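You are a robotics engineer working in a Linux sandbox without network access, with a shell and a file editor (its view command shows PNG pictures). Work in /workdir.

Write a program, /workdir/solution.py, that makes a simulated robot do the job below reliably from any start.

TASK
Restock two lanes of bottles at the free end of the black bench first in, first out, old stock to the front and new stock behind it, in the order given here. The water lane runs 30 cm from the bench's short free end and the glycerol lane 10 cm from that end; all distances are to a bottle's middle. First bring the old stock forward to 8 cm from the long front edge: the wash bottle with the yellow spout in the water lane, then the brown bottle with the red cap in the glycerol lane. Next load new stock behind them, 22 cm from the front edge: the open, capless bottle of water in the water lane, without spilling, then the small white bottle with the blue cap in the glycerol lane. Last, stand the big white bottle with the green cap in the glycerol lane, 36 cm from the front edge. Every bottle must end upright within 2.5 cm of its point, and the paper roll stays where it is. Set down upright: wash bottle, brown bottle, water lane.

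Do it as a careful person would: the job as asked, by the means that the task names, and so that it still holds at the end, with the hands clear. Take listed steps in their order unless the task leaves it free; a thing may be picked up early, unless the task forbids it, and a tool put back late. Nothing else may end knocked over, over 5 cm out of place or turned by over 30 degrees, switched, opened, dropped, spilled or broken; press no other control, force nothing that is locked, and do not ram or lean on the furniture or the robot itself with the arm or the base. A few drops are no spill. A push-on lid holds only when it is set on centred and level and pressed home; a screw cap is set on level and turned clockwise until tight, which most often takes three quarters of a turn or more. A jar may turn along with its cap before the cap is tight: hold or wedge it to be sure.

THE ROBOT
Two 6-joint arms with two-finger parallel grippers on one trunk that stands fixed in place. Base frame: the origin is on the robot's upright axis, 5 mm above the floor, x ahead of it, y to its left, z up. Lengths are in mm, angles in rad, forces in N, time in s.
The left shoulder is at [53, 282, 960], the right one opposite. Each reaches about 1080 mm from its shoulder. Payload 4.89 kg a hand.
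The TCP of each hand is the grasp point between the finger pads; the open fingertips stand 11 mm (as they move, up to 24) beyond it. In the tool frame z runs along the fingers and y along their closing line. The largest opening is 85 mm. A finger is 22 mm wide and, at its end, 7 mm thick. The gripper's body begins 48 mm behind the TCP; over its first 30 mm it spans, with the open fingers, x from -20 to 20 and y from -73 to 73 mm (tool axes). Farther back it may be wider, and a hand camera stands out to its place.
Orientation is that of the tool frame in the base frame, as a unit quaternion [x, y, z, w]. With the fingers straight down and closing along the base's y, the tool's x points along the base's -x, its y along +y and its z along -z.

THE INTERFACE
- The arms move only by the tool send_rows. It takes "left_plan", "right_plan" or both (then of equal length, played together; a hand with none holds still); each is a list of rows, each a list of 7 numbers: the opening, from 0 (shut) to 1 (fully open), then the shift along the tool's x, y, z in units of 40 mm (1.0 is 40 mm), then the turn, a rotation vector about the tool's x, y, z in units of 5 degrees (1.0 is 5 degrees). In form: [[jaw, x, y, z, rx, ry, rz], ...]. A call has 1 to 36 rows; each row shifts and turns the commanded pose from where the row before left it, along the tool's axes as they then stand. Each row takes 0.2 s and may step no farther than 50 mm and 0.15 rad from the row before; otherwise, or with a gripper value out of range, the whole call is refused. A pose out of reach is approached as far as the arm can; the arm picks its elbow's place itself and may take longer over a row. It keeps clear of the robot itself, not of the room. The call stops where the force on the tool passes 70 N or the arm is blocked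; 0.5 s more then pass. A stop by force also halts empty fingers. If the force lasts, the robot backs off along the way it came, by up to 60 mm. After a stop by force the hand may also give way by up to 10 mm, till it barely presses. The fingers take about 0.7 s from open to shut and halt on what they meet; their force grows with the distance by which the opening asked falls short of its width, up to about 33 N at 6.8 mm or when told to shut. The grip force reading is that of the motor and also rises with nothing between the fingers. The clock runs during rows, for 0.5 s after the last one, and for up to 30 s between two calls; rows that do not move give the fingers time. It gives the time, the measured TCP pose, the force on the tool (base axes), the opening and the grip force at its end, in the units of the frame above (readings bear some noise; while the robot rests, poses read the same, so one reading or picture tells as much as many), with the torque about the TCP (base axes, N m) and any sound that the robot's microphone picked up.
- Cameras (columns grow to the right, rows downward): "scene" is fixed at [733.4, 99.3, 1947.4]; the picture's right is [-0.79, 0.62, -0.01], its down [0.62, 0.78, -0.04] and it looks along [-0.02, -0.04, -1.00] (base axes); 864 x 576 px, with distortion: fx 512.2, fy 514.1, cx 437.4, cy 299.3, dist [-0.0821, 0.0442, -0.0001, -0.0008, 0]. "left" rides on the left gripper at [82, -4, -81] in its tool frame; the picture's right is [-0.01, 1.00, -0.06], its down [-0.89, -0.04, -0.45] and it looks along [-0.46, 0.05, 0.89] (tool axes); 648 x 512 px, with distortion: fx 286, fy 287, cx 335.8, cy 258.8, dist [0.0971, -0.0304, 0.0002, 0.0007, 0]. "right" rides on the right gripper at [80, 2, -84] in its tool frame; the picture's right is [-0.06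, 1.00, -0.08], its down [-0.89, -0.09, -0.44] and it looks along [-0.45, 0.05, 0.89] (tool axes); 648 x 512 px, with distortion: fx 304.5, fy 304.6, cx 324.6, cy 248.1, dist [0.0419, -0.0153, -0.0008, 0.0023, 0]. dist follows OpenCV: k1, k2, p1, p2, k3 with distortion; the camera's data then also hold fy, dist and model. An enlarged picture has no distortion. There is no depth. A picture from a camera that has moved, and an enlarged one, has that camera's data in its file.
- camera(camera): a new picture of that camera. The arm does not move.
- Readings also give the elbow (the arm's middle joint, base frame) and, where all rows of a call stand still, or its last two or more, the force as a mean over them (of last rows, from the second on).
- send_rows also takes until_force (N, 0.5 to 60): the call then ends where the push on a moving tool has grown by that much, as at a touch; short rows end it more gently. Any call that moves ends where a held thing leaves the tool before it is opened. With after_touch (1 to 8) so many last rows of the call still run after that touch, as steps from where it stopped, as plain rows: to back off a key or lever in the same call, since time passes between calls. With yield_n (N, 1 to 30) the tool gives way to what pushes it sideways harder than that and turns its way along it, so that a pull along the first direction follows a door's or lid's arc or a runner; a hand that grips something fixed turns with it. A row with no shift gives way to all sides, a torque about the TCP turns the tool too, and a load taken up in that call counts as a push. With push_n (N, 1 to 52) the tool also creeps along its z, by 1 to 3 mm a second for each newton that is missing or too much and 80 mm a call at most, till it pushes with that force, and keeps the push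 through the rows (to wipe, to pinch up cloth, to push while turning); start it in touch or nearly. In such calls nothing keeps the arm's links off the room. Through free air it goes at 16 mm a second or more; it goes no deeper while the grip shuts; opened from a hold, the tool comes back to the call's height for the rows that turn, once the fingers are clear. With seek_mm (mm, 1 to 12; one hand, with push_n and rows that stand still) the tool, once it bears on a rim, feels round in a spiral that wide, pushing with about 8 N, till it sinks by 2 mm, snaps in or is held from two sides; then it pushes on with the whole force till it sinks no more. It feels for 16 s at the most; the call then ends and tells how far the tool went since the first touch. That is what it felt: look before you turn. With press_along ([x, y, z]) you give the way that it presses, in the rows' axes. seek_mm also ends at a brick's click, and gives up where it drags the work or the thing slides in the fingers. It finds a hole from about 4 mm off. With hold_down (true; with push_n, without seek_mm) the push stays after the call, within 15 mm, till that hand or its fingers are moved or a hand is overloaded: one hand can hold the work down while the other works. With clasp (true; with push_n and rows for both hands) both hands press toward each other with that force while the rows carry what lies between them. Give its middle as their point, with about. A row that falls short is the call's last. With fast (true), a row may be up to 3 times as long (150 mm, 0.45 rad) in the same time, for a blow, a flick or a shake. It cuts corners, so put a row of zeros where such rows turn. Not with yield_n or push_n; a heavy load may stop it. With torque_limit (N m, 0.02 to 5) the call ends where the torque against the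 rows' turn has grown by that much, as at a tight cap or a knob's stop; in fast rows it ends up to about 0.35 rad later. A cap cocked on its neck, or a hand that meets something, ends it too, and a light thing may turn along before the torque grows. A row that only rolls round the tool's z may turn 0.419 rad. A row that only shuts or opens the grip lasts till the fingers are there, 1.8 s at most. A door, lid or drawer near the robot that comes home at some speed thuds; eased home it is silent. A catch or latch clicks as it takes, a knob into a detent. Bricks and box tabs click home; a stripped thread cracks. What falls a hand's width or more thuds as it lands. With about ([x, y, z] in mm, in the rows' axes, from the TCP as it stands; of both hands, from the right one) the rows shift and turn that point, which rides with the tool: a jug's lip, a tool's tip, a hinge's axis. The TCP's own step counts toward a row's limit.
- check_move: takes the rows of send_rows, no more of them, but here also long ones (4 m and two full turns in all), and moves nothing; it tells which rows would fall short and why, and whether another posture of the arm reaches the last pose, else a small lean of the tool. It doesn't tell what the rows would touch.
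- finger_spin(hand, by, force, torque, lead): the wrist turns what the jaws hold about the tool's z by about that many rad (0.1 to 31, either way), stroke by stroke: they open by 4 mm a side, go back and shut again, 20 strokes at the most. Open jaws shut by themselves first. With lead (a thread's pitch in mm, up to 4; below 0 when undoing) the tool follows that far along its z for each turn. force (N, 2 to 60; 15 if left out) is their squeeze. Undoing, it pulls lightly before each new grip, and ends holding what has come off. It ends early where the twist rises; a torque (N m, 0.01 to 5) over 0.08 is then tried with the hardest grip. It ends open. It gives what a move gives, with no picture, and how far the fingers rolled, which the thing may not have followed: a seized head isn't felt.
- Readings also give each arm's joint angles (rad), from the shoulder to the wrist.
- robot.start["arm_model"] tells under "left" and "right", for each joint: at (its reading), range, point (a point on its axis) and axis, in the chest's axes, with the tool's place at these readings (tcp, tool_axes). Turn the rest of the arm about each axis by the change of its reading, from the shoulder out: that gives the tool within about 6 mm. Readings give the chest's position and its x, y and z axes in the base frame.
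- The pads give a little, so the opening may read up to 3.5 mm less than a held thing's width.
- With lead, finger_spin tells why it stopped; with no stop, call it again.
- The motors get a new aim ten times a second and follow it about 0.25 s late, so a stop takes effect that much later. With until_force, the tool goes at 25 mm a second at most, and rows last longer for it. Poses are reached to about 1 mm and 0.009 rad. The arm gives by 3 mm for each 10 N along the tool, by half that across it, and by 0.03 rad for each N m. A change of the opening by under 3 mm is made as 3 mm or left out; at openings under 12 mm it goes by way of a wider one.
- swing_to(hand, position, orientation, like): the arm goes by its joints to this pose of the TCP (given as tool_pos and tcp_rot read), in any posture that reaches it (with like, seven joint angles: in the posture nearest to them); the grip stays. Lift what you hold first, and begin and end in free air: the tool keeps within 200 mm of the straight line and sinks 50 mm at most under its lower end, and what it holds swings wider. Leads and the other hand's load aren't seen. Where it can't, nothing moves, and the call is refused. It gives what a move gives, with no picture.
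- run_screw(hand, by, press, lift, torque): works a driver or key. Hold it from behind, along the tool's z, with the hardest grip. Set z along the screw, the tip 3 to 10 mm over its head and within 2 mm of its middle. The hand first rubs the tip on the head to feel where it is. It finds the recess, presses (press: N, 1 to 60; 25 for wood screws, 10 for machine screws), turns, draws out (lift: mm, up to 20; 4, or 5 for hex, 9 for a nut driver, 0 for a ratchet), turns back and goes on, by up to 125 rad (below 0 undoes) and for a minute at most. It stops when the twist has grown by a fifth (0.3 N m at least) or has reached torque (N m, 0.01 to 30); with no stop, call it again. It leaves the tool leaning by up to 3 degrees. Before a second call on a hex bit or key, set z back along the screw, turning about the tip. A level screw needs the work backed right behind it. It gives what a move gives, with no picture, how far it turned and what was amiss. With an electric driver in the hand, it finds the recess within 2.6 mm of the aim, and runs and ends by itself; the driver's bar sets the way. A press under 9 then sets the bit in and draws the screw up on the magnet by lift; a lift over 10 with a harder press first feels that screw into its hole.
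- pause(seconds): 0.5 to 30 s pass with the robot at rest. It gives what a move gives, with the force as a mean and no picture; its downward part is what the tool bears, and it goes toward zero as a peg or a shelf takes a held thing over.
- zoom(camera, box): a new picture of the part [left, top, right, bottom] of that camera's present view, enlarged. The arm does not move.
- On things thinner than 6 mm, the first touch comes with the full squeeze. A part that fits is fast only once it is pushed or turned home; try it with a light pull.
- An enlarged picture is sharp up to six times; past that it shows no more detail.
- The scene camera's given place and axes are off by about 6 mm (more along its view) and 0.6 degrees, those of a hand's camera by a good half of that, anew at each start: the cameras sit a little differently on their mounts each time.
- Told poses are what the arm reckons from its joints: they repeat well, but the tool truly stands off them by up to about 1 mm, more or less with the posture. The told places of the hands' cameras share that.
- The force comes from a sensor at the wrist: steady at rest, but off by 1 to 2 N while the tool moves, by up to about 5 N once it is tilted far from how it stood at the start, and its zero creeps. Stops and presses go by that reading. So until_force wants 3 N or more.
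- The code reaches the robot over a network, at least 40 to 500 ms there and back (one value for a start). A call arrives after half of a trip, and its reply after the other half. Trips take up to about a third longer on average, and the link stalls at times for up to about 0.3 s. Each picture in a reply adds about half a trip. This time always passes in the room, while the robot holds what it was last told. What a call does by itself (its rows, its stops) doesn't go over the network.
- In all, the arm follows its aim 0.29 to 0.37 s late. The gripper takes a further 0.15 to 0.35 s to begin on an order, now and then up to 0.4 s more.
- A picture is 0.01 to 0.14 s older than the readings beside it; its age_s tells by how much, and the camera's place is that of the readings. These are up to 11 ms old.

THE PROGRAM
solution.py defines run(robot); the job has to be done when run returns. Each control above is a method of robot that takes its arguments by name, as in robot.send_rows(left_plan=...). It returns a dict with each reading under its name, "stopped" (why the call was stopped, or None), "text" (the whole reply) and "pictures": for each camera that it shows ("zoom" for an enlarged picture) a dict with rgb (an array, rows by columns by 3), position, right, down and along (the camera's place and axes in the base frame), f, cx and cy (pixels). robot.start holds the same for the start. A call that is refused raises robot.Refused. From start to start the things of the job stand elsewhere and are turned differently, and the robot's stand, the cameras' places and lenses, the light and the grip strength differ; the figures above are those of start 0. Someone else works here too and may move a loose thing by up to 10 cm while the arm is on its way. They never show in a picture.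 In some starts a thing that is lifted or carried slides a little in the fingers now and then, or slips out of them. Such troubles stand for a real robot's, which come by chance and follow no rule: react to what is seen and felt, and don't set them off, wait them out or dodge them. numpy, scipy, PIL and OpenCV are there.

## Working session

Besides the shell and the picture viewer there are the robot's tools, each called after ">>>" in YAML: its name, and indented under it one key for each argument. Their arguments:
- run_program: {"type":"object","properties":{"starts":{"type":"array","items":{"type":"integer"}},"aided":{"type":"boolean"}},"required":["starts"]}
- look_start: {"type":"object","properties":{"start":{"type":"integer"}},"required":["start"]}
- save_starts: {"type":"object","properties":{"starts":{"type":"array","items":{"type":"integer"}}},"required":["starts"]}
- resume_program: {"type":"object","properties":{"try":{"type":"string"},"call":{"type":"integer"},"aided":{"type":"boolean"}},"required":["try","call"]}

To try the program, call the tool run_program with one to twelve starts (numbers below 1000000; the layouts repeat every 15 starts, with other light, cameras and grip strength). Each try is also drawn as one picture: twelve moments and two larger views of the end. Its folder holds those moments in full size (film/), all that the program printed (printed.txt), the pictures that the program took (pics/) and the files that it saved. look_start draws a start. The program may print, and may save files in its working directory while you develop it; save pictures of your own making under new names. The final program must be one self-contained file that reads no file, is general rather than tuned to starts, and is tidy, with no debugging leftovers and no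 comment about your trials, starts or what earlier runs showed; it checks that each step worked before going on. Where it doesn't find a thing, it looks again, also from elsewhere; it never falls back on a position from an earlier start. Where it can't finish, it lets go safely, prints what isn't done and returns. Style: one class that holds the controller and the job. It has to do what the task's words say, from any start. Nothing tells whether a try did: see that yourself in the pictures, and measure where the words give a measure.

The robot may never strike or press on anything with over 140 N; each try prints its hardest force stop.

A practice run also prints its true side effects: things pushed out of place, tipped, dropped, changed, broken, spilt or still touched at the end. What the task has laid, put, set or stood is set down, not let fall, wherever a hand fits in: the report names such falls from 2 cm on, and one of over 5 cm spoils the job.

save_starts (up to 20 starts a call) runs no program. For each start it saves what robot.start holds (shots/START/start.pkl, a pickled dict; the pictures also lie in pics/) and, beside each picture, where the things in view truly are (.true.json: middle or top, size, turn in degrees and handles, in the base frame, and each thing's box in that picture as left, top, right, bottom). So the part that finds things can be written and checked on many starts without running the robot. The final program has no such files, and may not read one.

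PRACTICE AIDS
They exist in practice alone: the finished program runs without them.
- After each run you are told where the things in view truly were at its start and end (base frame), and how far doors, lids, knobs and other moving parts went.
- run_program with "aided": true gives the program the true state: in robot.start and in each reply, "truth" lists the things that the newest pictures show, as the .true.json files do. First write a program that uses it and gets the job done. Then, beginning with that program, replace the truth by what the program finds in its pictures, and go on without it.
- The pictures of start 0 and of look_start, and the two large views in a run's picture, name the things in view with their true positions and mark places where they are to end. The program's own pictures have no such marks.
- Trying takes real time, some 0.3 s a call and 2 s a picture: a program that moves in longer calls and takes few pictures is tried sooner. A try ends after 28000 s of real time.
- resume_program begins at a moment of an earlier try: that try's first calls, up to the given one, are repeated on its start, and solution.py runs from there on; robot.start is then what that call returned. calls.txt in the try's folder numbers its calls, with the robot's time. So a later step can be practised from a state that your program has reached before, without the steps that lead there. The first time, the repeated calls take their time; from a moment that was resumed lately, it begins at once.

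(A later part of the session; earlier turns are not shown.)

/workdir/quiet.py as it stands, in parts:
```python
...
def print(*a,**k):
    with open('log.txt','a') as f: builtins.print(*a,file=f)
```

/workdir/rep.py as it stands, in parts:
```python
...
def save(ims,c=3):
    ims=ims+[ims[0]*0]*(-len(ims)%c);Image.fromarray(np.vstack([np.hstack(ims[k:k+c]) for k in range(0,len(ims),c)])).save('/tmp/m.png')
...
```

>>> run_program:
  starts: [510003,520025,530016,540008,550014,560020,570011,580017,590023,600014,610006,620010]

```text
start 510003: the program ran to its end; ended at 594 s after 324 calls; force stops 0; side effects: none; picture: runs/035_start510003/film.png
truly, at the start (base frame, mm): wash bottle middle [989.0, -7.0, 984.0], turned -151.0 degrees; wash worktop top [1105.0, 151.0, 875.0], turned -136.0 degrees; glycerol bottle middle [713.0, -344.0, 970.0], turned 175.0 degrees; water bottle middle [856.0, 34.0, 965.0], turned 17.0 degrees; glycerol bottle middle [792.0, -218.0, 950.0], turned 141.0 degrees; glycerol bottle middle [918.0, -150.0, 995.0], turned -17.0 degrees; specimen jar middle [779.0, 196.0, 942.0], turned -46.0 degrees
truly, at the end (base frame, mm): wash bottle middle [619.0, 57.0, 984.0], turned -146.0 degrees; wash worktop top [1105.0, 151.0, 875.0], turned -136.0 degrees; glycerol bottle middle [468.0, -87.0, 970.0], turned 173.0 degrees; water bottle middle [710.0, -49.0, 965.0], turned 17.0 degrees; glycerol bottle middle [566.0, -187.0, 950.0], turned 154.0 degrees; glycerol bottle middle [662.0, -289.0, 995.0], turned -36.0 degrees
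All five bottles stand in their places.

start 520025: the program ran to its end; ended at 533 s after 290 calls; force stops 0; side effects: none; picture: runs/035_start520025/film.png
truly, at the start (base frame, mm): wash bottle middle [1027.0, 246.0, 992.0], turned -127.0 degrees; glycerol bottle middle [768.0, -146.0, 978.0], turned -122.0 degrees; water bottle middle [848.0, 281.0, 973.0], turned 149.0 degrees; glycerol bottle middle [850.0, -29.0, 958.0], turned 139.0 degrees; glycerol bottle middle [964.0, 76.0, 1003.0], turned 88.0 degrees
truly, at the end (base frame, mm): wash bottle middle [640.0, 151.0, 992.0], turned -142.0 degrees; wash worktop top [1113.0, 290.0, 883.0], turned -131.0 degrees; glycerol bottle middle [503.0, -4.0, 978.0], turned -123.0 degrees; water bottle middle [739.0, 54.0, 973.0], turned 147.0 degrees; glycerol bottle middle [610.0, -97.0, 958.0], turned 147.0 degrees; glycerol bottle middle [712.0, -190.0, 1003.0], turned 78.0 degrees
All five bottles stand in their places.

start 530016: the program ran to its end; ended at 585 s after 325 calls; force stops 0; side effects: none; picture: runs/035_start530016/film.png
truly, at the start (base frame, mm): wash bottle middle [959.0, 114.0, 986.0], turned -137.0 degrees; wash worktop top [1082.0, 141.0, 876.0], turned -137.0 degrees; glycerol bottle middle [763.0, -265.0, 970.0], turned 57.0 degrees; water bottle middle [799.0, 203.0, 965.0], turned -96.0 degrees; glycerol bottle middle [808.0, -141.0, 950.0], turned -69.0 degrees; glycerol bottle middle [919.0, -79.0, 995.0], turned 133.0 degrees
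truly, at the end (base frame, mm): wash bottle middle [597.0, 51.0, 986.0], turned -153.0 degrees; wash worktop top [1082.0, 141.0, 876.0], turned -137.0 degrees; glycerol bottle middle [443.0, -89.0, 970.0], turned 50.0 degrees; water bottle middle [685.0, -53.0, 965.0], turned -97.0 degrees; glycerol bottle middle [539.0, -189.0, 950.0], turned -52.0 degrees; glycerol bottle middle [634.0, -293.0, 995.0], turned 136.0 degrees
All five bottles stand in their places.

start 540008: the program ran to its end; ended at 449 s after 283 calls; force stops 0; side effects: none; picture: runs/035_start540008/film.png
truly, at the start (base frame, mm): wash bottle middle [820.0, 231.0, 990.0], turned -142.0 degrees; glycerol bottle middle [668.0, -216.0, 981.0], turned 16.0 degrees; water bottle middle [707.0, 257.0, 976.0], turned -48.0 degrees; glycerol bottle middle [738.0, -37.0, 961.0], turned -82.0 degrees; glycerol bottle middle [841.0, 65.0, 1006.0], turned 155.0 degrees
truly, at the end (base frame, mm): wash bottle middle [573.0, 139.0, 990.0], turned -165.0 degrees; glycerol bottle middle [440.0, -19.0, 981.0], turned 13.0 degrees; water bottle middle [675.0, 51.0, 976.0], turned -48.0 degrees; glycerol bottle middle [553.0, -105.0, 961.0], turned -124.0 degrees; glycerol bottle middle [661.0, -190.0, 1006.0], turned 147.0 degrees
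All five bottles stand in their places.

start 550014: the program ran to its end; ended at 521 s after 333 calls; force stops 0; side effects: none; picture: runs/035_start550014/film.png
truly, at the start (base frame, mm): wash bottle middle [1049.0, -33.0, 987.0], turned -124.0 degrees; wash worktop top [1086.0, 209.0, 881.0], turned -132.0 degrees; glycerol bottle middle [814.0, -448.0, 976.0], turned -118.0 degrees; water bottle middle [815.0, 65.0, 971.0], turned -69.0 degrees; glycerol bottle middle [854.0, -290.0, 956.0], turned 65.0 degrees; glycerol bottle middle [991.0, -203.0, 1001.0], turned 143.0 degrees
truly, at the end (base frame, mm): wash bottle middle [608.0, 79.0, 987.0], turned -118.0 degrees; wash worktop top [1086.0, 209.0, 881.0], turned -132.0 degrees; glycerol bottle middle [470.0, -76.0, 976.0], turned -80.0 degrees; water bottle middle [710.0, -22.0, 971.0], turned -66.0 degrees; glycerol bottle middle [574.0, -171.0, 956.0], turned 89.0 degrees; glycerol bottle middle [678.0, -261.0, 1001.0], turned 136.0 degrees
All five bottles stand in their places.

start 560020: the program ran to its end; ended at 669 s after 417 calls; force stops 0; side effects: none; picture: runs/035_start560020/film.png
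truly, at the start (base frame, mm): wash bottle middle [1017.0, 195.0, 988.0], turned -133.0 degrees; wash worktop top [1120.0, 264.0, 888.0], turned -134.0 degrees; glycerol bottle middle [739.0, -245.0, 983.0], turned 125.0 degrees; water bottle middle [826.0, 296.0, 978.0], turned -55.0 degrees; glycerol bottle middle [852.0, -47.0, 963.0], turned -125.0 degrees; glycerol bottle middle [979.0, 45.0, 1008.0], turned 31.0 degrees
truly, at the end (base frame, mm): wash bottle middle [640.0, 154.0, 988.0], turned -142.0 degrees; wash worktop top [1120.0, 264.0, 888.0], turned -134.0 degrees; glycerol bottle middle [492.0, 7.0, 983.0], turned 127.0 degrees; water bottle middle [735.0, 53.0, 978.0], turned -57.0 degrees; glycerol bottle middle [592.0, -90.0, 963.0], turned -120.0 degrees; glycerol bottle middle [692.0, -189.0, 1008.0], turned 21.0 degrees
All five bottles stand in their places.

start 570011: the program ran to its end; ended at 497 s after 278 calls; force stops 0; side effects: none; picture: runs/035_start570011/film.png
truly, at the start (base frame, mm): wash bottle middle [877.0, -30.0, 985.0], turned -166.0 degrees; wash worktop top [1089.0, 68.0, 880.0], turned -142.0 degrees; glycerol bottle middle [646.0, -374.0, 974.0], turned 172.0 degrees; water bottle middle [755.0, 70.0, 969.0], turned -147.0 degrees; glycerol bottle middle [742.0, -274.0, 954.0], turned -92.0 degrees; glycerol bottle middle [921.0, -194.0, 999.0], turned -63.0 degrees
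truly, at the end (base frame, mm): wash bottle middle [596.0, 20.0, 985.0], turned -160.0 degrees; wash worktop top [1089.0, 68.0, 880.0], turned -142.0 degrees; glycerol bottle middle [433.0, -108.0, 974.0], turned 171.0 degrees; water bottle middle [677.0, -94.0, 969.0], turned -152.0 degrees; glycerol bottle middle [521.0, -219.0, 954.0], turned -76.0 degrees; glycerol bottle middle [608.0, -328.0, 999.0], turned -56.0 degrees
All five bottles stand in their places.

start 580017: the program ran to its end; ended at 546 s after 289 calls; force stops 0; side effects: none; picture: runs/035_start580017/film.png
truly, at the start (base frame, mm): wash bottle middle [889.0, 94.0, 993.0], turned -138.0 degrees; wash worktop top [1081.0, 143.0, 883.0], turned -136.0 degrees; glycerol bottle middle [692.0, -307.0, 978.0], turned 53.0 degrees; water bottle middle [728.0, 206.0, 973.0], turned 79.0 degrees; glycerol bottle middle [758.0, -153.0, 958.0], turned 179.0 degrees; glycerol bottle middle [944.0, -41.0, 1003.0], turned -55.0 degrees
truly, at the end (base frame, mm): wash bottle middle [598.0, 46.0, 993.0], turned -148.0 degrees; wash worktop top [1081.0, 143.0, 883.0], turned -136.0 degrees; glycerol bottle middle [443.0, -96.0, 978.0], turned 53.0 degrees; water bottle middle [685.0, -58.0, 973.0], turned 78.0 degrees; glycerol bottle middle [543.0, -197.0, 958.0], turned -177.0 degrees; glycerol bottle middle [641.0, -296.0, 1003.0], turned -58.0 degrees
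All five bottles stand in their places.

start 590023: the program ran to its end; ended at 622 s after 351 calls; force stops 0; side effects: none; picture: runs/035_start590023/film.png
truly, at the start (base frame, mm): wash bottle middle [963.0, 132.0, 985.0], turned -154.0 degrees; glycerol bottle middle [675.0, -214.0, 980.0], turned 35.0 degrees; water bottle middle [794.0, 192.0, 975.0], turned -55.0 degrees; glycerol bottle middle [741.0, -114.0, 960.0], turned -161.0 degrees; glycerol bottle middle [892.0, -43.0, 1005.0], turned 133.0 degrees
truly, at the end (base frame, mm): wash bottle middle [592.0, 105.0, 985.0], turned -171.0 degrees; wash worktop top [1075.0, 198.0, 885.0], turned -137.0 degrees; glycerol bottle middle [435.0, -34.0, 980.0], turned 35.0 degrees; water bottle middle [679.0, 1.0, 975.0], turned -60.0 degrees; glycerol bottle middle [531.0, -136.0, 960.0], turned -162.0 degrees; glycerol bottle middle [628.0, -237.0, 1005.0], turned 131.0 degrees
All five bottles stand in their places.

start 600014: the program ran to its end; ended at 484 s after 299 calls; force stops 0; side effects: none; picture: runs/035_start600014/film.png
truly, at the start (base frame, mm): wash bottle middle [998.0, 252.0, 982.0], turned -159.0 degrees; wash worktop top [1109.0, 303.0, 878.0], turned -130.0 degrees; glycerol bottle middle [802.0, -199.0, 973.0], turned -55.0 degrees; water bottle middle [798.0, 337.0, 968.0], turned 132.0 degrees; glycerol bottle middle [872.0, -27.0, 953.0], turned -162.0 degrees; glycerol bottle middle [1049.0, 114.0, 998.0], turned -149.0 degrees
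truly, at the end (base frame, mm): wash bottle middle [640.0, 154.0, 982.0], turned -166.0 degrees; wash worktop top [1109.0, 303.0, 878.0], turned -130.0 degrees; glycerol bottle middle [503.0, -3.0, 973.0], turned -55.0 degrees; water bottle middle [740.0, 61.0, 968.0], turned 131.0 degrees; glycerol bottle middle [609.0, -93.0, 953.0], turned -153.0 degrees; glycerol bottle middle [718.0, -184.0, 998.0], turned -158.0 degrees
All five bottles stand in their places.

start 610006: the program ran to its end; ended at 523 s after 293 calls; force stops 0; side effects: none; picture: runs/035_start610006/film.png
truly, at the start (base frame, mm): wash bottle middle [805.0, -637.0, 984.0], turned 163.0 degrees; wash worktop top [1010.0, -574.0, 886.0], turned -176.0 degrees; glycerol bottle middle [370.0, -778.0, 981.0], turned -43.0 degrees; water bottle middle [735.0, -490.0, 976.0], turned -159.0 degrees; glycerol bottle middle [508.0, -730.0, 961.0], turned -152.0 degrees; glycerol bottle middle [719.0, -762.0, 1006.0], turned -6.0 degrees
truly, at the end (base frame, mm): wash bottle middle [578.0, -333.0, 984.0], turned -175.0 degrees; wash worktop top [1010.0, -574.0, 886.0], turned -176.0 degrees; glycerol bottle middle [369.0, -348.0, 981.0], turned -21.0 degrees; water bottle middle [579.0, -475.0, 976.0], turned -159.0 degrees; glycerol bottle middle [380.0, -487.0, 961.0], turned -153.0 degrees; glycerol bottle middle [390.0, -628.0, 1006.0], turned -51.0 degrees
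All five bottles stand in their places.

start 620010: the program ran to its end; ended at 476 s after 286 calls; force stops 0; side effects: none; picture: runs/035_start620010/film.png
truly, at the start (base frame, mm): wash bottle middle [937.0, 242.0, 978.0], turned -150.0 degrees; glycerol bottle middle [681.0, -185.0, 970.0], turned 31.0 degrees; water bottle middle [752.0, 327.0, 965.0], turned 99.0 degrees; glycerol bottle middle [794.0, 9.0, 950.0], turned -99.0 degrees; glycerol bottle middle [917.0, 100.0, 995.0], turned 57.0 degrees
truly, at the end (base frame, mm): wash bottle middle [602.0, 214.0, 978.0], turned -121.0 degrees; wash worktop top [1071.0, 370.0, 875.0], turned -128.0 degrees; glycerol bottle middle [474.0, 44.0, 970.0], turned 33.0 degrees; water bottle middle [708.0, 117.0, 965.0], turned 98.0 degrees; glycerol bottle middle [585.0, -41.0, 950.0], turned -90.0 degrees; glycerol bottle middle [694.0, -128.0, 995.0], turned 49.0 degrees
All five bottles stand in their places.
```

```bash
cd /workdir && md5sum solution.py final_solution_copy.py && wc -l solution.py && ls -d runs/035_* && for d in runs/035_*; do echo "== $d"; cat $d/printed.txt | tail -5; python3 - <<EOF
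import os,re
fs=sorted(f for f in os.listdir("$d/pics") if f.endswith('.png') or f.endswith('.jpg'))
s=''.join(re.sub(r'^\d+_','',f)[0] for f in fs)
print(len(fs), s)
EOF
done
```

```text
911cc1fe9c83cf8dc7bae5b9c705b928  solution.py
911cc1fe9c83cf8dc7bae5b9c705b928  final_solution_copy.py
1163 solution.py
runs/035_start510003
runs/035_start520025
runs/035_start530016
runs/035_start540008
runs/035_start550014
runs/035_start560020
runs/035_start570011
runs/035_start580017
runs/035_start590023
runs/035_start600014
runs/035_start610006
runs/035_start620010
== runs/035_start510003
All five bottles stand in their places.
103 lrsslrllllllrrrrrrrrrrslrslrslrslrrslrslrslrslrlslrslrslrslrrslrslrslrslrrslrslrslrslrrslrslrslrslrrslr
== runs/035_start520025
All five bottles stand in their places.
90 lrsslrlllllllllllrrrrrslrslrslrslrlslrslrslrslrlslrslrslrslrlslrslrslrslrrslrslrslrslrlslr
== runs/035_start530016
All five bottles stand in their places.
103 lrsslrlllllllrrrrrrrrrslrslrslrslrlslrslrslrslrlslrslrslrslrlslrslrslrslrrslrslrslrslrrslrslrslrslrrslr
== runs/035_start540008
All five bottles stand in their places.
90 lrsslrllllllllllrrrrrrslrslrslrslrlslrslrslrslrlslrslrslrslrlslrslrslrslrlslrslrslrslrrslr
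== runs/035_start550014
All five bottles stand in their places.
103 lrsslrlllllllrrrrrrrrrslrslrslrslrrslrslrslrslrlslrslrslrslrrslrslrslrslrrslrslrslrslrrslrslrslrslrrslr
== runs/035_start560020
All five bottles stand in their places.
142 lrsslrllllllllllllrrrrslrslrslrslrlslrslrslrslrlslrslrslrslrlslrslrslrslrlslrslrslrslrlslrslrslrslrrslrslrslrslrrslrslrslrslrrslrslrslrslrlslr
== runs/035_start570011
All five bottles stand in their places.
90 lrsslrlllllllrrrrrrrrrslrslrslrslrrslrslrslrslrlslrslrslrslrlslrslrslrslrrslrslrslrslrrslr
== runs/035_start580017
All five bottles stand in their places.
90 lrsslrlllllllrrrrrrrrrslrslrslrslrlslrslrslrslrlslrslrslrslrrslrslrslrslrrslrslrslrslrrslr
== runs/035_start590023
All five bottles stand in their places.
116 lrsslrllllllllllrrrrrrslrslrslrslrlslrslrslrslrlslrslrslrslrrslrslrslrslrrslrslrslrslrrslrslrslrslrlslrslrslrslrlslr
== runs/035_start600014
All five bottles stand in their places.
90 lrsslrlllllllllrrrrrrrslrslrslrslrlslrslrslrslrlslrslrslrslrlslrslrslrslrrslrslrslrslrlslr
== runs/035_start610006
All five bottles stand in their places.
90 lrsslrlllrrrrrrrrrrrrrslrslrslrslrrslrslrslrslrrslrslrslrslrrslrslrslrslrrslrslrslrslrrslr
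== runs/035_start620010
All five bottles stand in their places.
90 lrsslrlllllllllllllrrrslrslrslrslrlslrslrslrslrlslrslrslrslrlslrslrslrslrrslrslrslrslrlslr
```

```bash
cd /workdir && ls runs/035_start560020 && head -30 runs/035_start560020/calls.txt && ls runs/035_start560020/pics | head -30
```

```text
calls.txt
film
film.png
pics
printed.txt
solution.py
1 1.7 s send_rows
2 2.7 s send_rows
3 3.9 s send_rows
4 5.3 s send_rows
5 6.5 s pause
6 6.7 s camera
7 6.9 s camera
8 7.2 s camera
9 10.4 s send_rows
10 12.8 s send_rows
11 16.1 s send_rows
12 17.3 s pause
13 17.4 s camera
14 19.4 s send_rows
15 20.5 s pause
16 20.7 s camera
17 22.6 s send_rows
18 23.8 s pause
19 24.0 s camera
20 25.9 s send_rows
21 27.1 s pause
22 27.2 s camera
23 29.2 s send_rows
24 30.4 s pause
25 30.5 s camera
26 32.7 s send_rows
27 33.8 s pause
28 34.0 s camera
29 37.9 s send_rows
30 39.1 s pause
000_left.json
000_left.png
000_right.json
000_right.png
000_scene.json
000_scene.png
007_scene.json
007_scene.png
008_left.json
008_left.png
009_right.json
009_right.png
015_left.json
015_left.png
019_left.json
019_left.png
022_left.json
022_left.png
026_left.json
026_left.png
029_left.json
029_left.png
033_left.json
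033_left.png
037_left.json
037_left.png
043_left.json
043_left.png
046_left.json
046_left.png
```

View /workdir/runs/035_start560020/film.png

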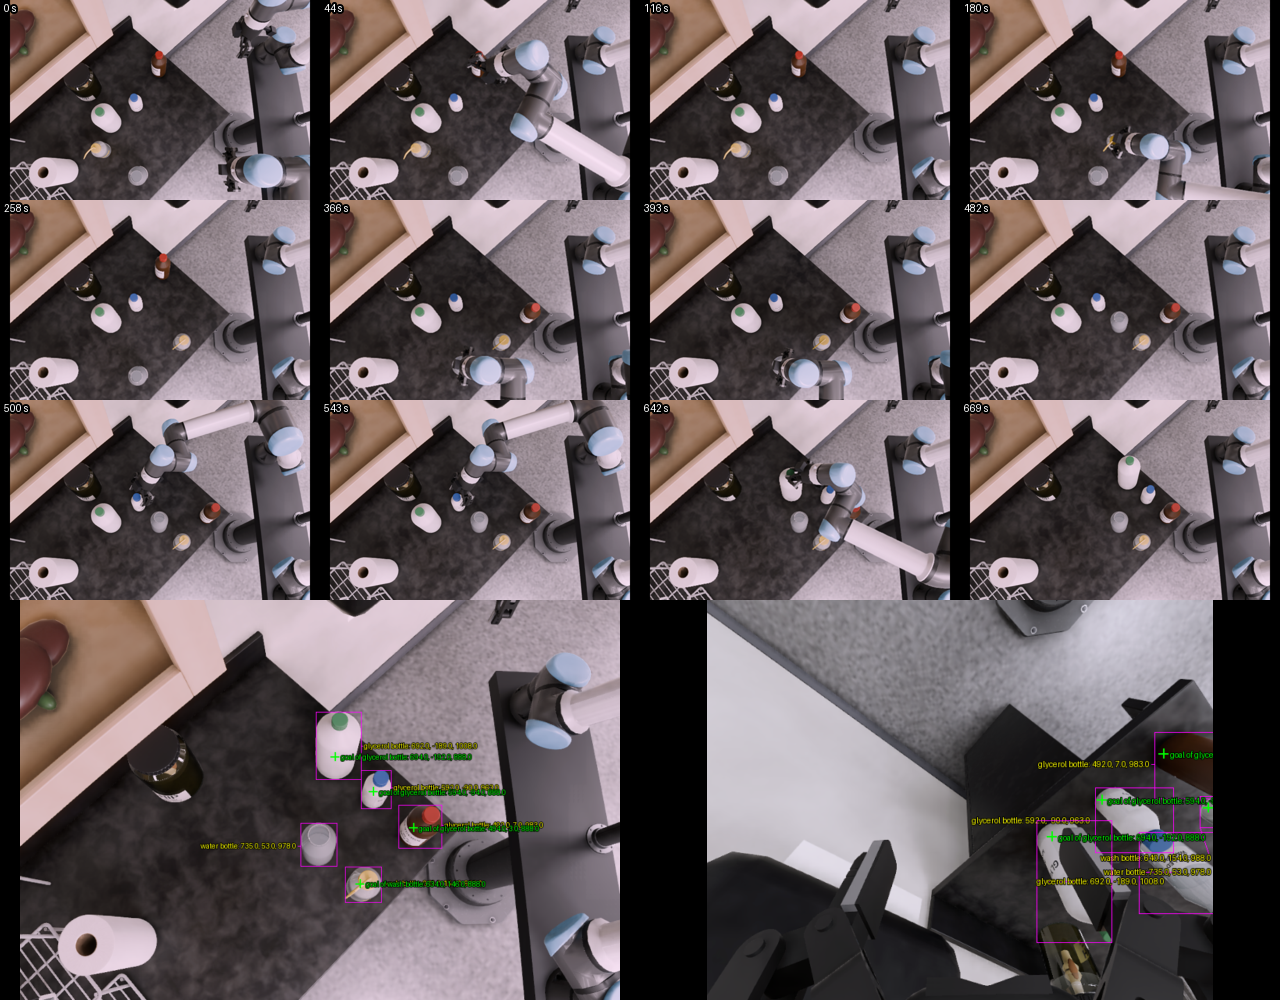

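```bash
cd /workdir && grep -n "def \|^class " solution.py && sed -n '/def move_bottle/,$p' solution.py | head -50
```

```text
80:class Restocker:
83:    def __init__(self, robot):
103:    def bench_axes(bench):
107:    def to_bench(self, points):
111:    def from_bench(self, points):
115:    def bottles(self):
118:    def foot(self, name):
122:    def box_distance(points, box):
127:    def hits_box(eye, rays, box, reach=np.inf):
134:    def tool_axes(poses):
143:    def measured_pose(self, hand, near):
153:    def arm_balls(self, hand, poses):
155:        def dot(a, b):
192:    def camera_frame(self, view, mount=None):
198:    def project(self, view, points, mount=None):
212:    def lookup(layer, pixels):
220:    def make_view(self, camera, picture):
255:    def full_size(view, mask):
258:    def add_colours(self, view):
278:    def cap_colour(view, name):
284:    def bench_points(self, bench):
291:    def profile(bottle):
298:    def bottle_points(self, bottle, floor, oval):
306:    def points_of(self, name, model):
311:    def bottle_hulls(self, view, name):
320:    def silhouettes(self, view, names, margin):
330:    def outline(self, view, name):
367:    def match_edges(self, view, name, reach):
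392:    def fit(self, views, names, priors, reaches):
421:    def support(self, views, name):
429:    def least_support(self):
435:    def plan_edges(self, views, grid):
449:    def find_bench(self, views):
474:    def measure_bench(self, views):
480:    def bottle_scores(self, views, name, spots):
506:    def fit_bottle(self, views, name, start, reaches=(24, 20, 16, 16, 12, 12, 8, 8, 5, 4)):
516:    def find_bottle(self, views, name):
540:    def find_bottles(self, views, names):
548:    def aim_scene_camera(self, scene):
550:        def merit(mount):
557:    def calibrate(self, views):
573:    def measure(self, views):
587:    def spout_points(self, heading):
592:    def find_spout(self, views):
600:    def bare_top(self, view):
609:    def clutter_masks(self, view):
626:    def without_specks(mask, least):
630:    def occupancy(self, views, masks, points):
641:    def map_clutter(self, views):
643:        def grown_up(solid):
673:    def set_clutter(self, heights):
678:    def bottle_balls(self, name):
690:    def ball_distance(points, balls):
695:    def clearance(self, hand, poses, without=None, load=None):
719:    def risk(room):
722:    def route(self, hand, start, end, name=None, load=None):
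727:        def room_along(paths):
731:        def judged(knots):
775:    def grasp_poses(self, name, foot, yaws, pitch):
785:    def backed_off(poses, share=1.0, back=45):
791:    def choose_grip(self, hand, name, goal, pitch):
793:        def ways_to(foot):
813:    def plan_move(self, name, goal):
826:    def plan_stopover(self, name, goal, limit):
840:    def plan_room(self, name, goal):
862:    def plan_step(self, name):
871:    def take_reading(self, reading, hand, poses):
878:    def is_at(self, hand, pose):
884:    def follow(self, hand, path, step, **options):
905:    def travel(self, hand, pose):
912:    def set_jaw(self, hand, opening):
917:    def borne(self, hand):
922:    def withdraw(self, hand, name=None):
928:    def rest(self):
941:    def look(self, *cameras):
945:    def viewpoints(self):
972:    def tour(self):
984:    def survey(self):
996:    def scene_record(self, scene):
999:    def clutter_moved(self, scene):
1010:    def as_expected(self, views, target=None):
1031:    def holds(self, hand, name):
1034:    def lift(self, hand, name, pose, empty):
1050:    def carry(self, hand, name, path, least_load):
1063:    def set_down(self, hand, name, level, empty):
1069:    def shift_bottle(self, hand, name, path):
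1086:    def move_bottle(self, plan):
1108:    def goal(self, name):
1113:    def in_place(self, name):
1116:    def locate_bench(self):
1129:    def take_steps(self):
1146:    def restock(self):
1162:def run(robot):
    def move_bottle(self, plan):
        """Carries out a plan; False if things turn out not to stand as they were seen."""
        name, hand, grasp, path = plan["name"], plan["hand"], plan["grasp"], plan["path"]
        planned = self.foot(name)
        if not (self.travel(hand, self.backed_off(grasp)) and self.as_expected(self.look(*CAMERAS), name)):
            return False
        # It looks again before the fingers pass the bottle's top, and before they shut.
        for shares in ([[0.75], [0.45]], [[0.3], [0.0]]):
            correction = np.r_[self.foot(name) - planned, 0, 0, 0]
            way = self.backed_off(grasp + correction, np.array(shares))
            if not (self.follow(hand, way, 7, until_force=5) and self.as_expected(self.look(*CAMERAS), name)):
                self.withdraw(hand, name)
                return False
        self.shift_bottle(hand, name, path + np.linspace(correction, 0, len(path)))
        self.withdraw(hand, name)
        close_up = self.look(hand)
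        self.rest()
        views = self.look(*CAMERAS) + close_up
        return self.fit_bottle(views, name, self.foot(name)) > self.least_support() and self.as_expected(views)

    # ------------------------------------------------------------------ the job

    def goal(self, name):
        """Where a bottle's foot belongs.  With its spout, the wash bottle's middle is off its axis."""
        offset = 6 * np.array([np.cos(self.spout), np.sin(self.spout), 0]) if name == "wash" else 0
        return self.from_bench([*PLACES[name], 0]) - offset

    def in_place(self, name):
        return name in self.model and np.linalg.norm(self.foot(name) - self.goal(name)) < 11

    def locate_bench(self):
        """Raises the hands and finds the bench's corner roughly, looking from more places if it is unclear."""
        views = [self.make_view(camera, picture) for camera, picture in self.robot.start["pictures"].items()]
        for hand, pose in self.pose.items():
            self.follow(hand, np.r_[pose[:2], RAISED[2:]], 30)
        for poses, needed in ((LOOKOUT, 0.13), (REST, 0.05)):
            for hand in SIDES:
                self.follow(hand, poses[hand], 30)
            views += self.look(*CAMERAS)
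            if self.find_bench(views) > needed:
                return
        raise RuntimeError("the bench can't be seen")

    def take_steps(self):
        """Always works on the first bottle in the order that isn't seen to stand in its place."""
        goes, blocked, previous = dict.fromkeys(PLACES, 0), 0, None
        while not all(map(self.in_place, PLACES)):
            name = next(name for name in PLACES if not self.in_place(name))
            if goes[name] == 12 or blocked == 4:
                trouble = "moved to its place" if name in self.model else "found standing upright"
```

```bash
cd /workdir && sed -n 1,100p solution.py && echo ... && sed -n 866,1163p solution.py
```

```text
"""Restock two lanes of bottles at the free end of the bench, first in, first out.

Lengths are in mm, angles in rad, forces in N.  Bench coordinates are (u, v, h): the distance
from the short free end, the distance from the long front edge and the height over the top.
A hand's pose is (x, y, z, yaw, pitch, roll) in the base frame; pitch is the fingers' dip below
the horizontal, and at roll 0 the hand camera is underneath, at +-pi on top.
"""
from contextlib import suppress

import cv2
import numpy as np
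from scipy import ndimage
from scipy.interpolate import BSpline
from scipy.spatial.distance import cdist
from scipy.spatial.transform import Rotation

# The steps in their order: which bottle, and its place (u, v).
PLACES = {"wash": (300, 80), "brown": (100, 80), "water": (300, 220),
          "small": (100, 220), "big": (100, 360)}

# How each bottle is recognised.  hue: the cap's range in degrees.  size: a first guess of body
# radius, height to the cap's top, cap radius, cap height and the shoulder's height under the cap;
# the cameras then measure them.
KINDS = {
    "wash": {"label": "wash bottle", "hue": (28, 68), "size": (37, 162, 21, 20, 38)},
    "brown": {"label": "brown bottle", "hue": (-25, 14), "size": (38, 190, 18, 21, 40)},
    "small": {"label": "small white bottle", "hue": (195, 240), "size": (32, 150, 18, 21, 40)},
    "big": {"label": "big white bottle", "hue": (100, 170), "size": (52, 240, 18, 21, 42)},
    "water": {"label": "open water bottle", "hue": None, "size": (40, 180, 24, 20, 35)},
}
SIZE_SPREAD = np.array([0.05, 0.05, 0.05, 0.06, 0.15])

# Furniture as boxes in bench coordinates: (lower corner, upper corner).
BENCH = ((0, 0, -900), (1450, 690, 0))
FIXTURES = [((-3000, 670, -900), (3000, 2000, 3000)),   # wall with the bench's upstand
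            ((285, 395, 555), (3000, 900, 3000)),       # low wall cabinet
            ((-3000, 395, 735), (300, 900, 3000)),      # high wall cabinet
            ((-430, 475, 245), (-80, 900, 760)),        # towel dispenser
            ((-390, 500, 175), (-120, 900, 300))]       # the towel that hangs from it

# The robot.  Arms: upper arm, forearm, sideways step, wrist link and wrist-to-TCP lengths.
SIDES = {"left": 1, "right": -1}
OTHER = {"left": "right", "right": "left"}
CAMERAS = ("scene", "left", "right")
ARM_BASE = np.array([60.0, 420.0, 960.0])
UPPER_ARM, FOREARM, WRIST_STEP, WRIST_LINK, TOOL_LENGTH = 425.0, 392.0, 134.0, 100.0, 242.0
TRUNK = [((-130, -560, 700), (175, 560, 805)), ((-140, -60, 700), (10, 60, 1900))]
# Balls (x, y, z, radius) in the tool frame that enclose wrist, gripper, cameras and fingers.
HAND_BALLS = np.array([
    (0, 0, -258, 46), (0, 0, -215, 44), (0, 0, -175, 44), (0, 0, -135, 43), (0, 0, -97, 42),
    (-48, 0, -85, 32), (55, 0, -100, 15), (88, 0, -93, 24), (0, 20, -68, 27), (0, -20, -68, 27),
    (0, 52, -62, 26), (0, -52, -62, 26), (0, 50, -32, 19), (0, -50, -32, 19),
    (0, 49, 0, 14), (0, -49, 0, 14)], float)
# Boxes in the tool frame for one half of the open gripper, which its own camera can't see past.
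GRIPPER_BOXES = [((-12, 40, -30), (12, 58, 13)), ((-21, 34, -50), (16, 66, -26)),
                 ((-21, 24, -80), (16, 78, -40)), ((-66, 0, -110), (-30, 26, -46))]

# The map of the other things on the bench: its cell, its extent in cells, and the height that
# is taken as filled wherever the cameras haven't seen through.
CELL = 7.0
MAP_SHAPE = (143, 96)
MAP_RIM = 16
CLUTTER_HEIGHT = 300.0

# Handling.  The fingertips' lowest corner (tool frame) goes GRIP_DEPTH below a bottle's top.
# The bottle travels just clear of the bench: if it slides down, it lands while still in the fingers.
FINGER_CORNER = np.array([11.0, 0.0, 22.0])
GRIP_DEPTH = 21.0
LIFT = np.array([0, 0, 10.0, 0, 0, 0])
POSE_SCALE = np.array([1, 1, 1, 150, 150, 60])

# Poses high up and near the robot: from where the hands seek the bench, and where they wait.
RAISED = np.array([0, 0, 1260, 0, np.pi / 2, 0])
LOOKOUT = {"left": np.r_[490, 240, RAISED[2:]], "right": np.r_[490, -190, RAISED[2:]]}
REST = {"left": np.r_[380, 450, RAISED[2:]], "right": np.r_[380, -400, RAISED[2:]]}

UP = np.array([0.0, 0.0, 1.0])


class Restocker:
    """Looks at the bench, plans each bottle's way round the other things and moves it."""

    def __init__(self, robot):
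        self.robot = robot
        self.reading = robot.start
        self.rng = np.random.default_rng(0)
        # What the cameras measure.  Cameras: shift and turn of the mount.  Bench: its corner
        # and heading.  Bottles: x, y and size.  Oval: how far the wash bottle is out of round.
        self.model = {"oval": np.zeros(1), **{camera: np.zeros(6) for camera in CAMERAS}}
        self.calibrated = False
        self.sizes = {}
        self.spout = 0.0
        # Goes at the present bottle that ended in a new survey.  As poor light may be the
        # reason, each makes the checks a little less strict.
        self.doubts = 0
        self.heights = self.field = self.surveyed = None
        self.jaw = {hand: 1.0 for hand in SIDES}
        self.pose = {hand: self.measured_pose(hand, RAISED) for hand in SIDES}

    # ------------------------------------------------------------------ geometry
...
        cost = direct["cost"] if direct else np.inf
        return (cost > 1.3 and self.plan_stopover(name, goal, cost)) or direct or self.plan_room(name, goal)

    # ------------------------------------------------------------------ moving

    def take_reading(self, reading, hand, poses):
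        """Keeps a call's readings, and the hand's pose, which lies near one of `poses`."""
        self.reading = reading
        axes = Rotation.from_quat(reading[hand + "_tcp_rot"]).as_matrix().T
        nearest = (self.tool_axes(poses) * axes).sum((1, 2))[::-1].argmax()
        self.pose[hand] = self.measured_pose(hand, poses[::-1][nearest])

    def is_at(self, hand, pose):
        """Whether the hand is at a pose, allowing for how the arm gives under a load."""
        slack = 1 + np.linalg.norm(self.reading[hand + "_wrist_force"]) / 12
        return (np.linalg.norm((self.pose[hand] - pose)[:3]) < 6 * slack
                and np.linalg.norm(self.tool_axes(self.pose[hand]) - self.tool_axes(pose)) < 0.06 * slack)

    def follow(self, hand, path, step, **options):
        """Drives the hand along a path in rows of up to `step` mm; True if it got to the end."""
        path = np.vstack([self.pose[hand], path])
        moves = np.diff(path, axis=0)
        run = np.maximum(np.linalg.norm(moves[:, :3], axis=1), 330 * np.abs(moves[:, 3:]).sum(1))
        run = np.r_[0, np.cumsum(run + 1e-9)]
        time = np.linspace(0, 1, int(1.3 * run[-1] / step) + 2)[1:]
        eased = run[-1] * (time - 0.3 * np.sin(2 * np.pi * time) / (2 * np.pi))
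        poses = np.stack([np.interp(eased, run, part) for part in path.T], -1)
        for part in np.array_split(poses, (len(poses) + 35) // 36):
            part = np.vstack([self.pose[hand], part])
            axes = self.tool_axes(part)
            axes[0] = Rotation.from_quat(self.reading[hand + "_tcp_rot"]).as_matrix().T
            shifts = np.einsum("kij,kj->ki", axes[:-1], np.diff(part[:, :3], axis=0)) / 40
            turns = Rotation.from_matrix(axes[:-1] @ axes[1:].transpose(0, 2, 1)).as_rotvec() / np.radians(5)
            rows = np.c_[np.full(len(shifts), self.jaw[hand]), shifts, turns].tolist()
            self.take_reading(self.robot.send_rows(**{hand + "_plan": rows}, **options), hand, part)
            if self.reading["stopped"] or not self.is_at(hand, part[-1]):
                return False
        return True

    def travel(self, hand, pose):
        """Takes the empty hand to a pose by a clear path; False if it doesn't get there."""
        if self.is_at(hand, pose):
            return True
        path, _, room = self.route(hand, self.pose[hand], pose)
        return room > 0 and self.follow(hand, path, 40)

    def set_jaw(self, hand, opening):
        self.jaw[hand] = opening
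        reading = self.robot.send_rows(**{hand + "_plan": [[opening, 0, 0, 0, 0, 0, 0]] * 2})
        self.take_reading(reading, hand, self.pose[hand][None])

    def borne(self, hand):
        """The downward force on the resting hand."""
        self.take_reading(self.robot.pause(seconds=0.5), hand, self.pose[hand][None])
        return -self.reading[hand + "_wrist_force"][2]

    def withdraw(self, hand, name=None):
        """Lifts the open hand up and back, off the named bottle."""
        ends = np.array([self.backed_off(self.pose[hand], back=back) for back in (45, 20, 0, 70)])
        rooms = self.clearance(hand, np.linspace(self.pose[hand], ends, 8)[1:], name).min(0)
        self.follow(hand, ends[np.minimum(rooms, 5).argmax()], 14)

    def rest(self):
        """Brings both hands to their places above and beside the work."""
        for _ in range(4):
            stuck = [hand for hand in SIDES if not self.travel(hand, REST[hand])]
            if not stuck:
                return
            for hand in stuck:
                if self.pose[hand][2] < REST[hand][2] - 60:
                    self.withdraw(hand)
        raise RuntimeError("a hand can't get back to its resting place")

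    # ------------------------------------------------------------------ looking

    def look(self, *cameras):
        self.robot.pause(seconds=0.5)
        return [self.make_view(camera, self.robot.camera(camera=camera)["pictures"][camera]) for camera in cameras]

    def viewpoints(self):
        """Poses above all clutter from which the hand cameras see the work from many sides."""
        u, v = np.meshgrid(np.arange(-50, 700, 50), np.arange(-50, 550, 50))
        spots = np.c_[u.ravel(), v.ravel(), np.full(u.size, CLUTTER_HEIGHT + 55)]
        spots = self.from_bench(spots + np.r_[self.rng.uniform(-25, 25, 2), 0])
        middle = self.from_bench([330, 330, 0])
        chosen = {hand: [] for hand in SIDES}
        for roll, pitch, count, width in ((0, 1.25, 10, 400), (2.75, 0.8, 6, 700)):
            poses, hands = [], []
            for hand, side in SIDES.items():
                out = (spots - ARM_BASE * [1, side, 1]) @ [1, 1j, 0]
                toward = (middle - spots) @ [1, 1j, 0] + 150 * out / np.abs(out)
                yaws = np.angle(out) + np.clip(np.angle(toward / out), -0.7, 0.7)
                offered = np.c_[spots, yaws, np.tile([pitch, -side * roll], (len(spots), 1))]
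                poses += list(offered[self.clearance(hand, offered) > 20])
                hands += [hand] * (len(poses) - len(hands))
            if not poses:
                continue
            eyes = (np.array(poses)[:, :3] + [82, 0, -82] @ self.tool_axes(np.array(poses)) - middle)[:, :2]
            merit = np.exp(-(eyes ** 2).sum(1) / width ** 2)
            picks = [merit.argmax()]
            while len(picks) < count:
                picks.append((merit * cdist(eyes, eyes[picks]).min(1)).argmax())
            for pick in picks:
                chosen[hands[pick]].append(poses[pick])
        return chosen

    def tour(self):
        """Takes pictures of the bench from all the viewpoints."""
        self.set_clutter(np.full(MAP_SHAPE, CLUTTER_HEIGHT))
        views = []
        for hand, poses in self.viewpoints().items():
            while poses:
                ways = np.linalg.norm((poses - self.pose[hand]) * [1, 1, 1, 200, 200, 300], axis=1)
                if self.travel(hand, poses.pop(ways.argmin())):
                    views += self.look(hand)
            self.rest()
        return views + self.look(*CAMERAS)

    def survey(self):
        """Finds the bottles and maps all else on the bench, from new viewpoints if anything is amiss."""
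        self.rest()
        for _ in range(2):
            views = self.tour()
            self.measure(views)
            heights, views = self.map_clutter(views), views[-len(CAMERAS):]
            self.set_clutter(heights)
            self.surveyed = self.scene_record(views[0])
            if len(self.bottles()) == len(KINDS) and self.as_expected(views):
                return

    def scene_record(self, scene):
        return self.bare_top(scene), cv2.GaussianBlur(np.log(scene["colour"].mean(-1) + 15), (0, 0), 1.0)

    def clutter_moved(self, scene):
        """Whether, apart from the bottles, edges on the bench have come or gone since the survey."""
        (open_then, then), (open_now, now) = self.surveyed, self.scene_record(scene)
        change, *edges = (np.hypot(*np.gradient(shade)) for shade in (now - then, now, then))
        shown = ndimage.binary_erosion(open_then & open_now, iterations=4)
        noise = max(0.045, 3.5 * np.median(np.r_[0, change[shown]]))
        # The arm's shadow only alters the strength of edges that are in both pictures.
        in_both = np.minimum(*(ndimage.grey_dilation(edge, 3) for edge in edges))
        changed = shown & (change > np.maximum(noise, 1.5 * in_both))
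        return self.without_specks(changed, 15).sum() > 250 * (1 + self.doubts)

    def as_expected(self, views, target=None):
        """Whether everything stands where it is thought to, as far as the views show it.

        The first view is the scene camera's.  The place of the bottle `target` may be corrected a little.
        """
        # If surveys keep finding a bottle that these views miss, something hides it from here.
        for name in [target] if target and self.doubts > 2 else self.bottles():
            if sum(len(self.outline(view, name)[0]) for view in views) < 30:
                continue
            before, old_support = self.model[name], self.support(views, name)
            new_support = self.fit_bottle(views, name, before, (10, 7, 5, 4))
            if np.linalg.norm((self.model[name] - before)[:2]) > 8:
                new_support = 0.0
            if name != target or new_support < old_support + 0.1:
                self.model[name] = before
            if max(old_support, new_support) < self.least_support():
                return False
        return not self.clutter_moved(views[0])

    # ------------------------------------------------------------------ handling a bottle

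    def holds(self, hand, name):
        return abs(self.reading[hand + "_finger_gap"] - 2 * self.sizes[name][2]) < 6

    def lift(self, hand, name, pose, empty):
        """Lifts the gripped bottle to the pose; returns its weight, or None if it doesn't hang freely."""
        # A heavy bottle bends the arm down, which a second go makes up for.
        for _ in range(2):
            if self.pose[hand][2] < pose[2] - 2 and not (self.follow(hand, pose, 5) and self.holds(hand, name)):
                return None
        weight = self.borne(hand) - empty
        if weight < 0.25 or not self.holds(hand, name):
            return None
        if weight < 1.5:
            # It is either very light, or has slid down onto the bench and weighs more higher up.
            self.follow(hand, pose + LIFT / 4, 3)
            if self.borne(hand) - empty > weight + 1.2 or not self.holds(hand, name):
                return None
        return weight

    def carry(self, hand, name, path, least_load):
        """Carries the bottle along the path for as long as it hangs freely and meets nothing."""
        length = np.linalg.norm(np.diff(path * POSE_SCALE, axis=0), axis=1).sum()
        for stretch in np.array_split(path, int(length / 50) + 1):
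            if not (self.follow(hand, stretch, 7, until_force=4) and self.borne(hand) > least_load
                    and self.holds(hand, name)):
                break
        # Halted above other things, it goes back to where the bottle can be set down.
        reached = np.linalg.norm((path - self.pose[hand]) * POSE_SCALE, axis=1).argmin()
        low = np.flatnonzero(path[:reached + 1, 2] < path[0, 2] + 35)[-1]
        if low < reached and self.holds(hand, name):
            self.follow(hand, path[low:reached][::-1], 7)

    def set_down(self, hand, name, level, empty):
        """Lowers the bottle till it touches the bench, twice if that is above the level it was taken at."""
        for _ in range(2):
            if self.pose[hand][2] > level + 1.5 and self.borne(hand) > empty - 2 and self.holds(hand, name):
                self.follow(hand, np.r_[self.pose[hand][:2], level - 7, self.pose[hand][3:]], 3, until_force=5)

    def shift_bottle(self, hand, name, path):
        """Grips the bottle between the fingers, carries it, sets it down and lets go."""
        empty = self.borne(hand)
        self.set_jaw(hand, 0.0)
        taken, gripped = self.pose[hand], self.holds(hand, name)
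        offset = self.tool_axes(taken) @ (self.foot(name) - taken[:3]) * [1, 0, 1]
        try:
            weight = self.lift(hand, name, path[0], empty) if gripped else None
            if weight is not None:
                self.carry(hand, name, path, empty + min(0.5 * weight, weight - 2))
        finally:
            self.set_down(hand, name, taken[2], empty)
            self.model[name][:2] = (self.pose[hand][:3] + offset @ self.tool_axes(self.pose[hand]))[:2]
            if name == "wash":
                self.spout += self.pose[hand][3] - taken[3]
            self.set_jaw(hand, 1.0)

    def move_bottle(self, plan):
        """Carries out a plan; False if things turn out not to stand as they were seen."""
        name, hand, grasp, path = plan["name"], plan["hand"], plan["grasp"], plan["path"]
        planned = self.foot(name)
        if not (self.travel(hand, self.backed_off(grasp)) and self.as_expected(self.look(*CAMERAS), name)):
            return False
        # It looks again before the fingers pass the bottle's top, and before they shut.
        for shares in ([[0.75], [0.45]], [[0.3], [0.0]]):
            correction = np.r_[self.foot(name) - planned, 0, 0, 0]
            way = self.backed_off(grasp + correction, np.array(shares))
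            if not (self.follow(hand, way, 7, until_force=5) and self.as_expected(self.look(*CAMERAS), name)):
                self.withdraw(hand, name)
                return False
        self.shift_bottle(hand, name, path + np.linspace(correction, 0, len(path)))
        self.withdraw(hand, name)
        close_up = self.look(hand)
        self.rest()
        views = self.look(*CAMERAS) + close_up
        return self.fit_bottle(views, name, self.foot(name)) > self.least_support() and self.as_expected(views)

    # ------------------------------------------------------------------ the job

    def goal(self, name):
        """Where a bottle's foot belongs.  With its spout, the wash bottle's middle is off its axis."""
        offset = 6 * np.array([np.cos(self.spout), np.sin(self.spout), 0]) if name == "wash" else 0
        return self.from_bench([*PLACES[name], 0]) - offset

    def in_place(self, name):
        return name in self.model and np.linalg.norm(self.foot(name) - self.goal(name)) < 11

    def locate_bench(self):
        """Raises the hands and finds the bench's corner roughly, looking from more places if it is unclear."""
        views = [self.make_view(camera, picture) for camera, picture in self.robot.start["pictures"].items()]
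        for hand, pose in self.pose.items():
            self.follow(hand, np.r_[pose[:2], RAISED[2:]], 30)
        for poses, needed in ((LOOKOUT, 0.13), (REST, 0.05)):
            for hand in SIDES:
                self.follow(hand, poses[hand], 30)
            views += self.look(*CAMERAS)
            if self.find_bench(views) > needed:
                return
        raise RuntimeError("the bench can't be seen")

    def take_steps(self):
        """Always works on the first bottle in the order that isn't seen to stand in its place."""
        goes, blocked, previous = dict.fromkeys(PLACES, 0), 0, None
        while not all(map(self.in_place, PLACES)):
            name = next(name for name in PLACES if not self.in_place(name))
            if goes[name] == 12 or blocked == 4:
                trouble = "moved to its place" if name in self.model else "found standing upright"
                raise RuntimeError(f"the {KINDS[name]['label']} can't be {trouble}")
            if name != previous:
                self.doubts, previous = 0, name
            goes[name] += 1
            plan = name in self.model and self.plan_step(name)
            blocked = 0 if plan else blocked + 1
            if not (plan and self.move_bottle(plan)):
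                self.doubts += 1
                self.survey()

    def restock(self):
        try:
            self.locate_bench()
            self.set_clutter(np.full(MAP_SHAPE, CLUTTER_HEIGHT))
            self.survey()
            self.take_steps()
        except (RuntimeError, self.robot.Refused) as trouble:
            undone = [KINDS[name]["label"] for name in PLACES if not self.in_place(name)]
            print(f"Stopped: {trouble}. Not in place: {', '.join(undone) or 'none'}.")
            if self.field is not None:
                with suppress(RuntimeError, self.robot.Refused):
                    self.rest()
        else:
            print("All five bottles stand in their places.")


def run(robot):
    Restocker(robot).restock()
```

```bash
cd /workdir && for s in 510003 530016 550014 560020 590023; do d=runs/035_start$s; cmp $d/solution.py solution.py && echo "$s same file"; done
python3 - <<'EOF'
import os,re,json
from PIL import Image, ImageDraw
rows=[]
for s in (510003,530016,550014,560020,590023):
    d=f'/workdir/runs/035_start{s}/pics'
    fs=sorted(f for f in os.listdir(d) if f.endswith('.png'))
    t=''.join(re.sub(r'^\d+_','',f)[0] for f in fs)
    n=(len(fs)-25)//13
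    sc=[fs[22]]+[fs[25+13*k+10] for k in range(n)]
    print(s,n,sc)
    rows.append([(s,f,Image.open(f'{d}/{f}').convert('RGB')) for f in sc])
W,H=320,214
tiles=[]
for r in rows:
    for i in range(0,len(r),5): tiles.append(r[i:i+5])
im=Image.new('RGB',(W*5,H*len(tiles)))
for j,r in enumerate(tiles):
    for i,(s,f,p) in enumerate(r):
        q=p.resize((W,H)); ImageDraw.Draw(q).text((3,3),f'{s} {f[:3]}',fill=(255,255,0)); im.paste(q,(i*W,j*H))
im.save('/tmp/regrips.png'); print(im.size)
EOF
```

```text
510003 same file
530016 same file
550014 same file
560020 same file
590023 same file
510003 6 ['085_scene.png', '153_scene.png', '202_scene.png', '242_scene.png', '283_scene.png', '314_scene.png', '357_scene.png']
530016 6 ['084_scene.png', '136_scene.png', '180_scene.png', '218_scene.png', '266_scene.png', '310_scene.png', '358_scene.png']
550014 6 ['081_scene.png', '119_scene.png', '181_scene.png', '236_scene.png', '273_scene.png', '318_scene.png', '363_scene.png']
560020 9 ['085_scene.png', '139_scene.png', '174_scene.png', '221_scene.png', '255_scene.png', '296_scene.png', '328_scene.png', '359_scene.png', '402_scene.png', '450_scene.png']
590023 7 ['085_scene.png', '142_scene.png', '187_scene.png', '229_scene.png', '270_scene.png', '309_scene.png', '348_scene.png', '384_scene.png']
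(1600, 2140)
```

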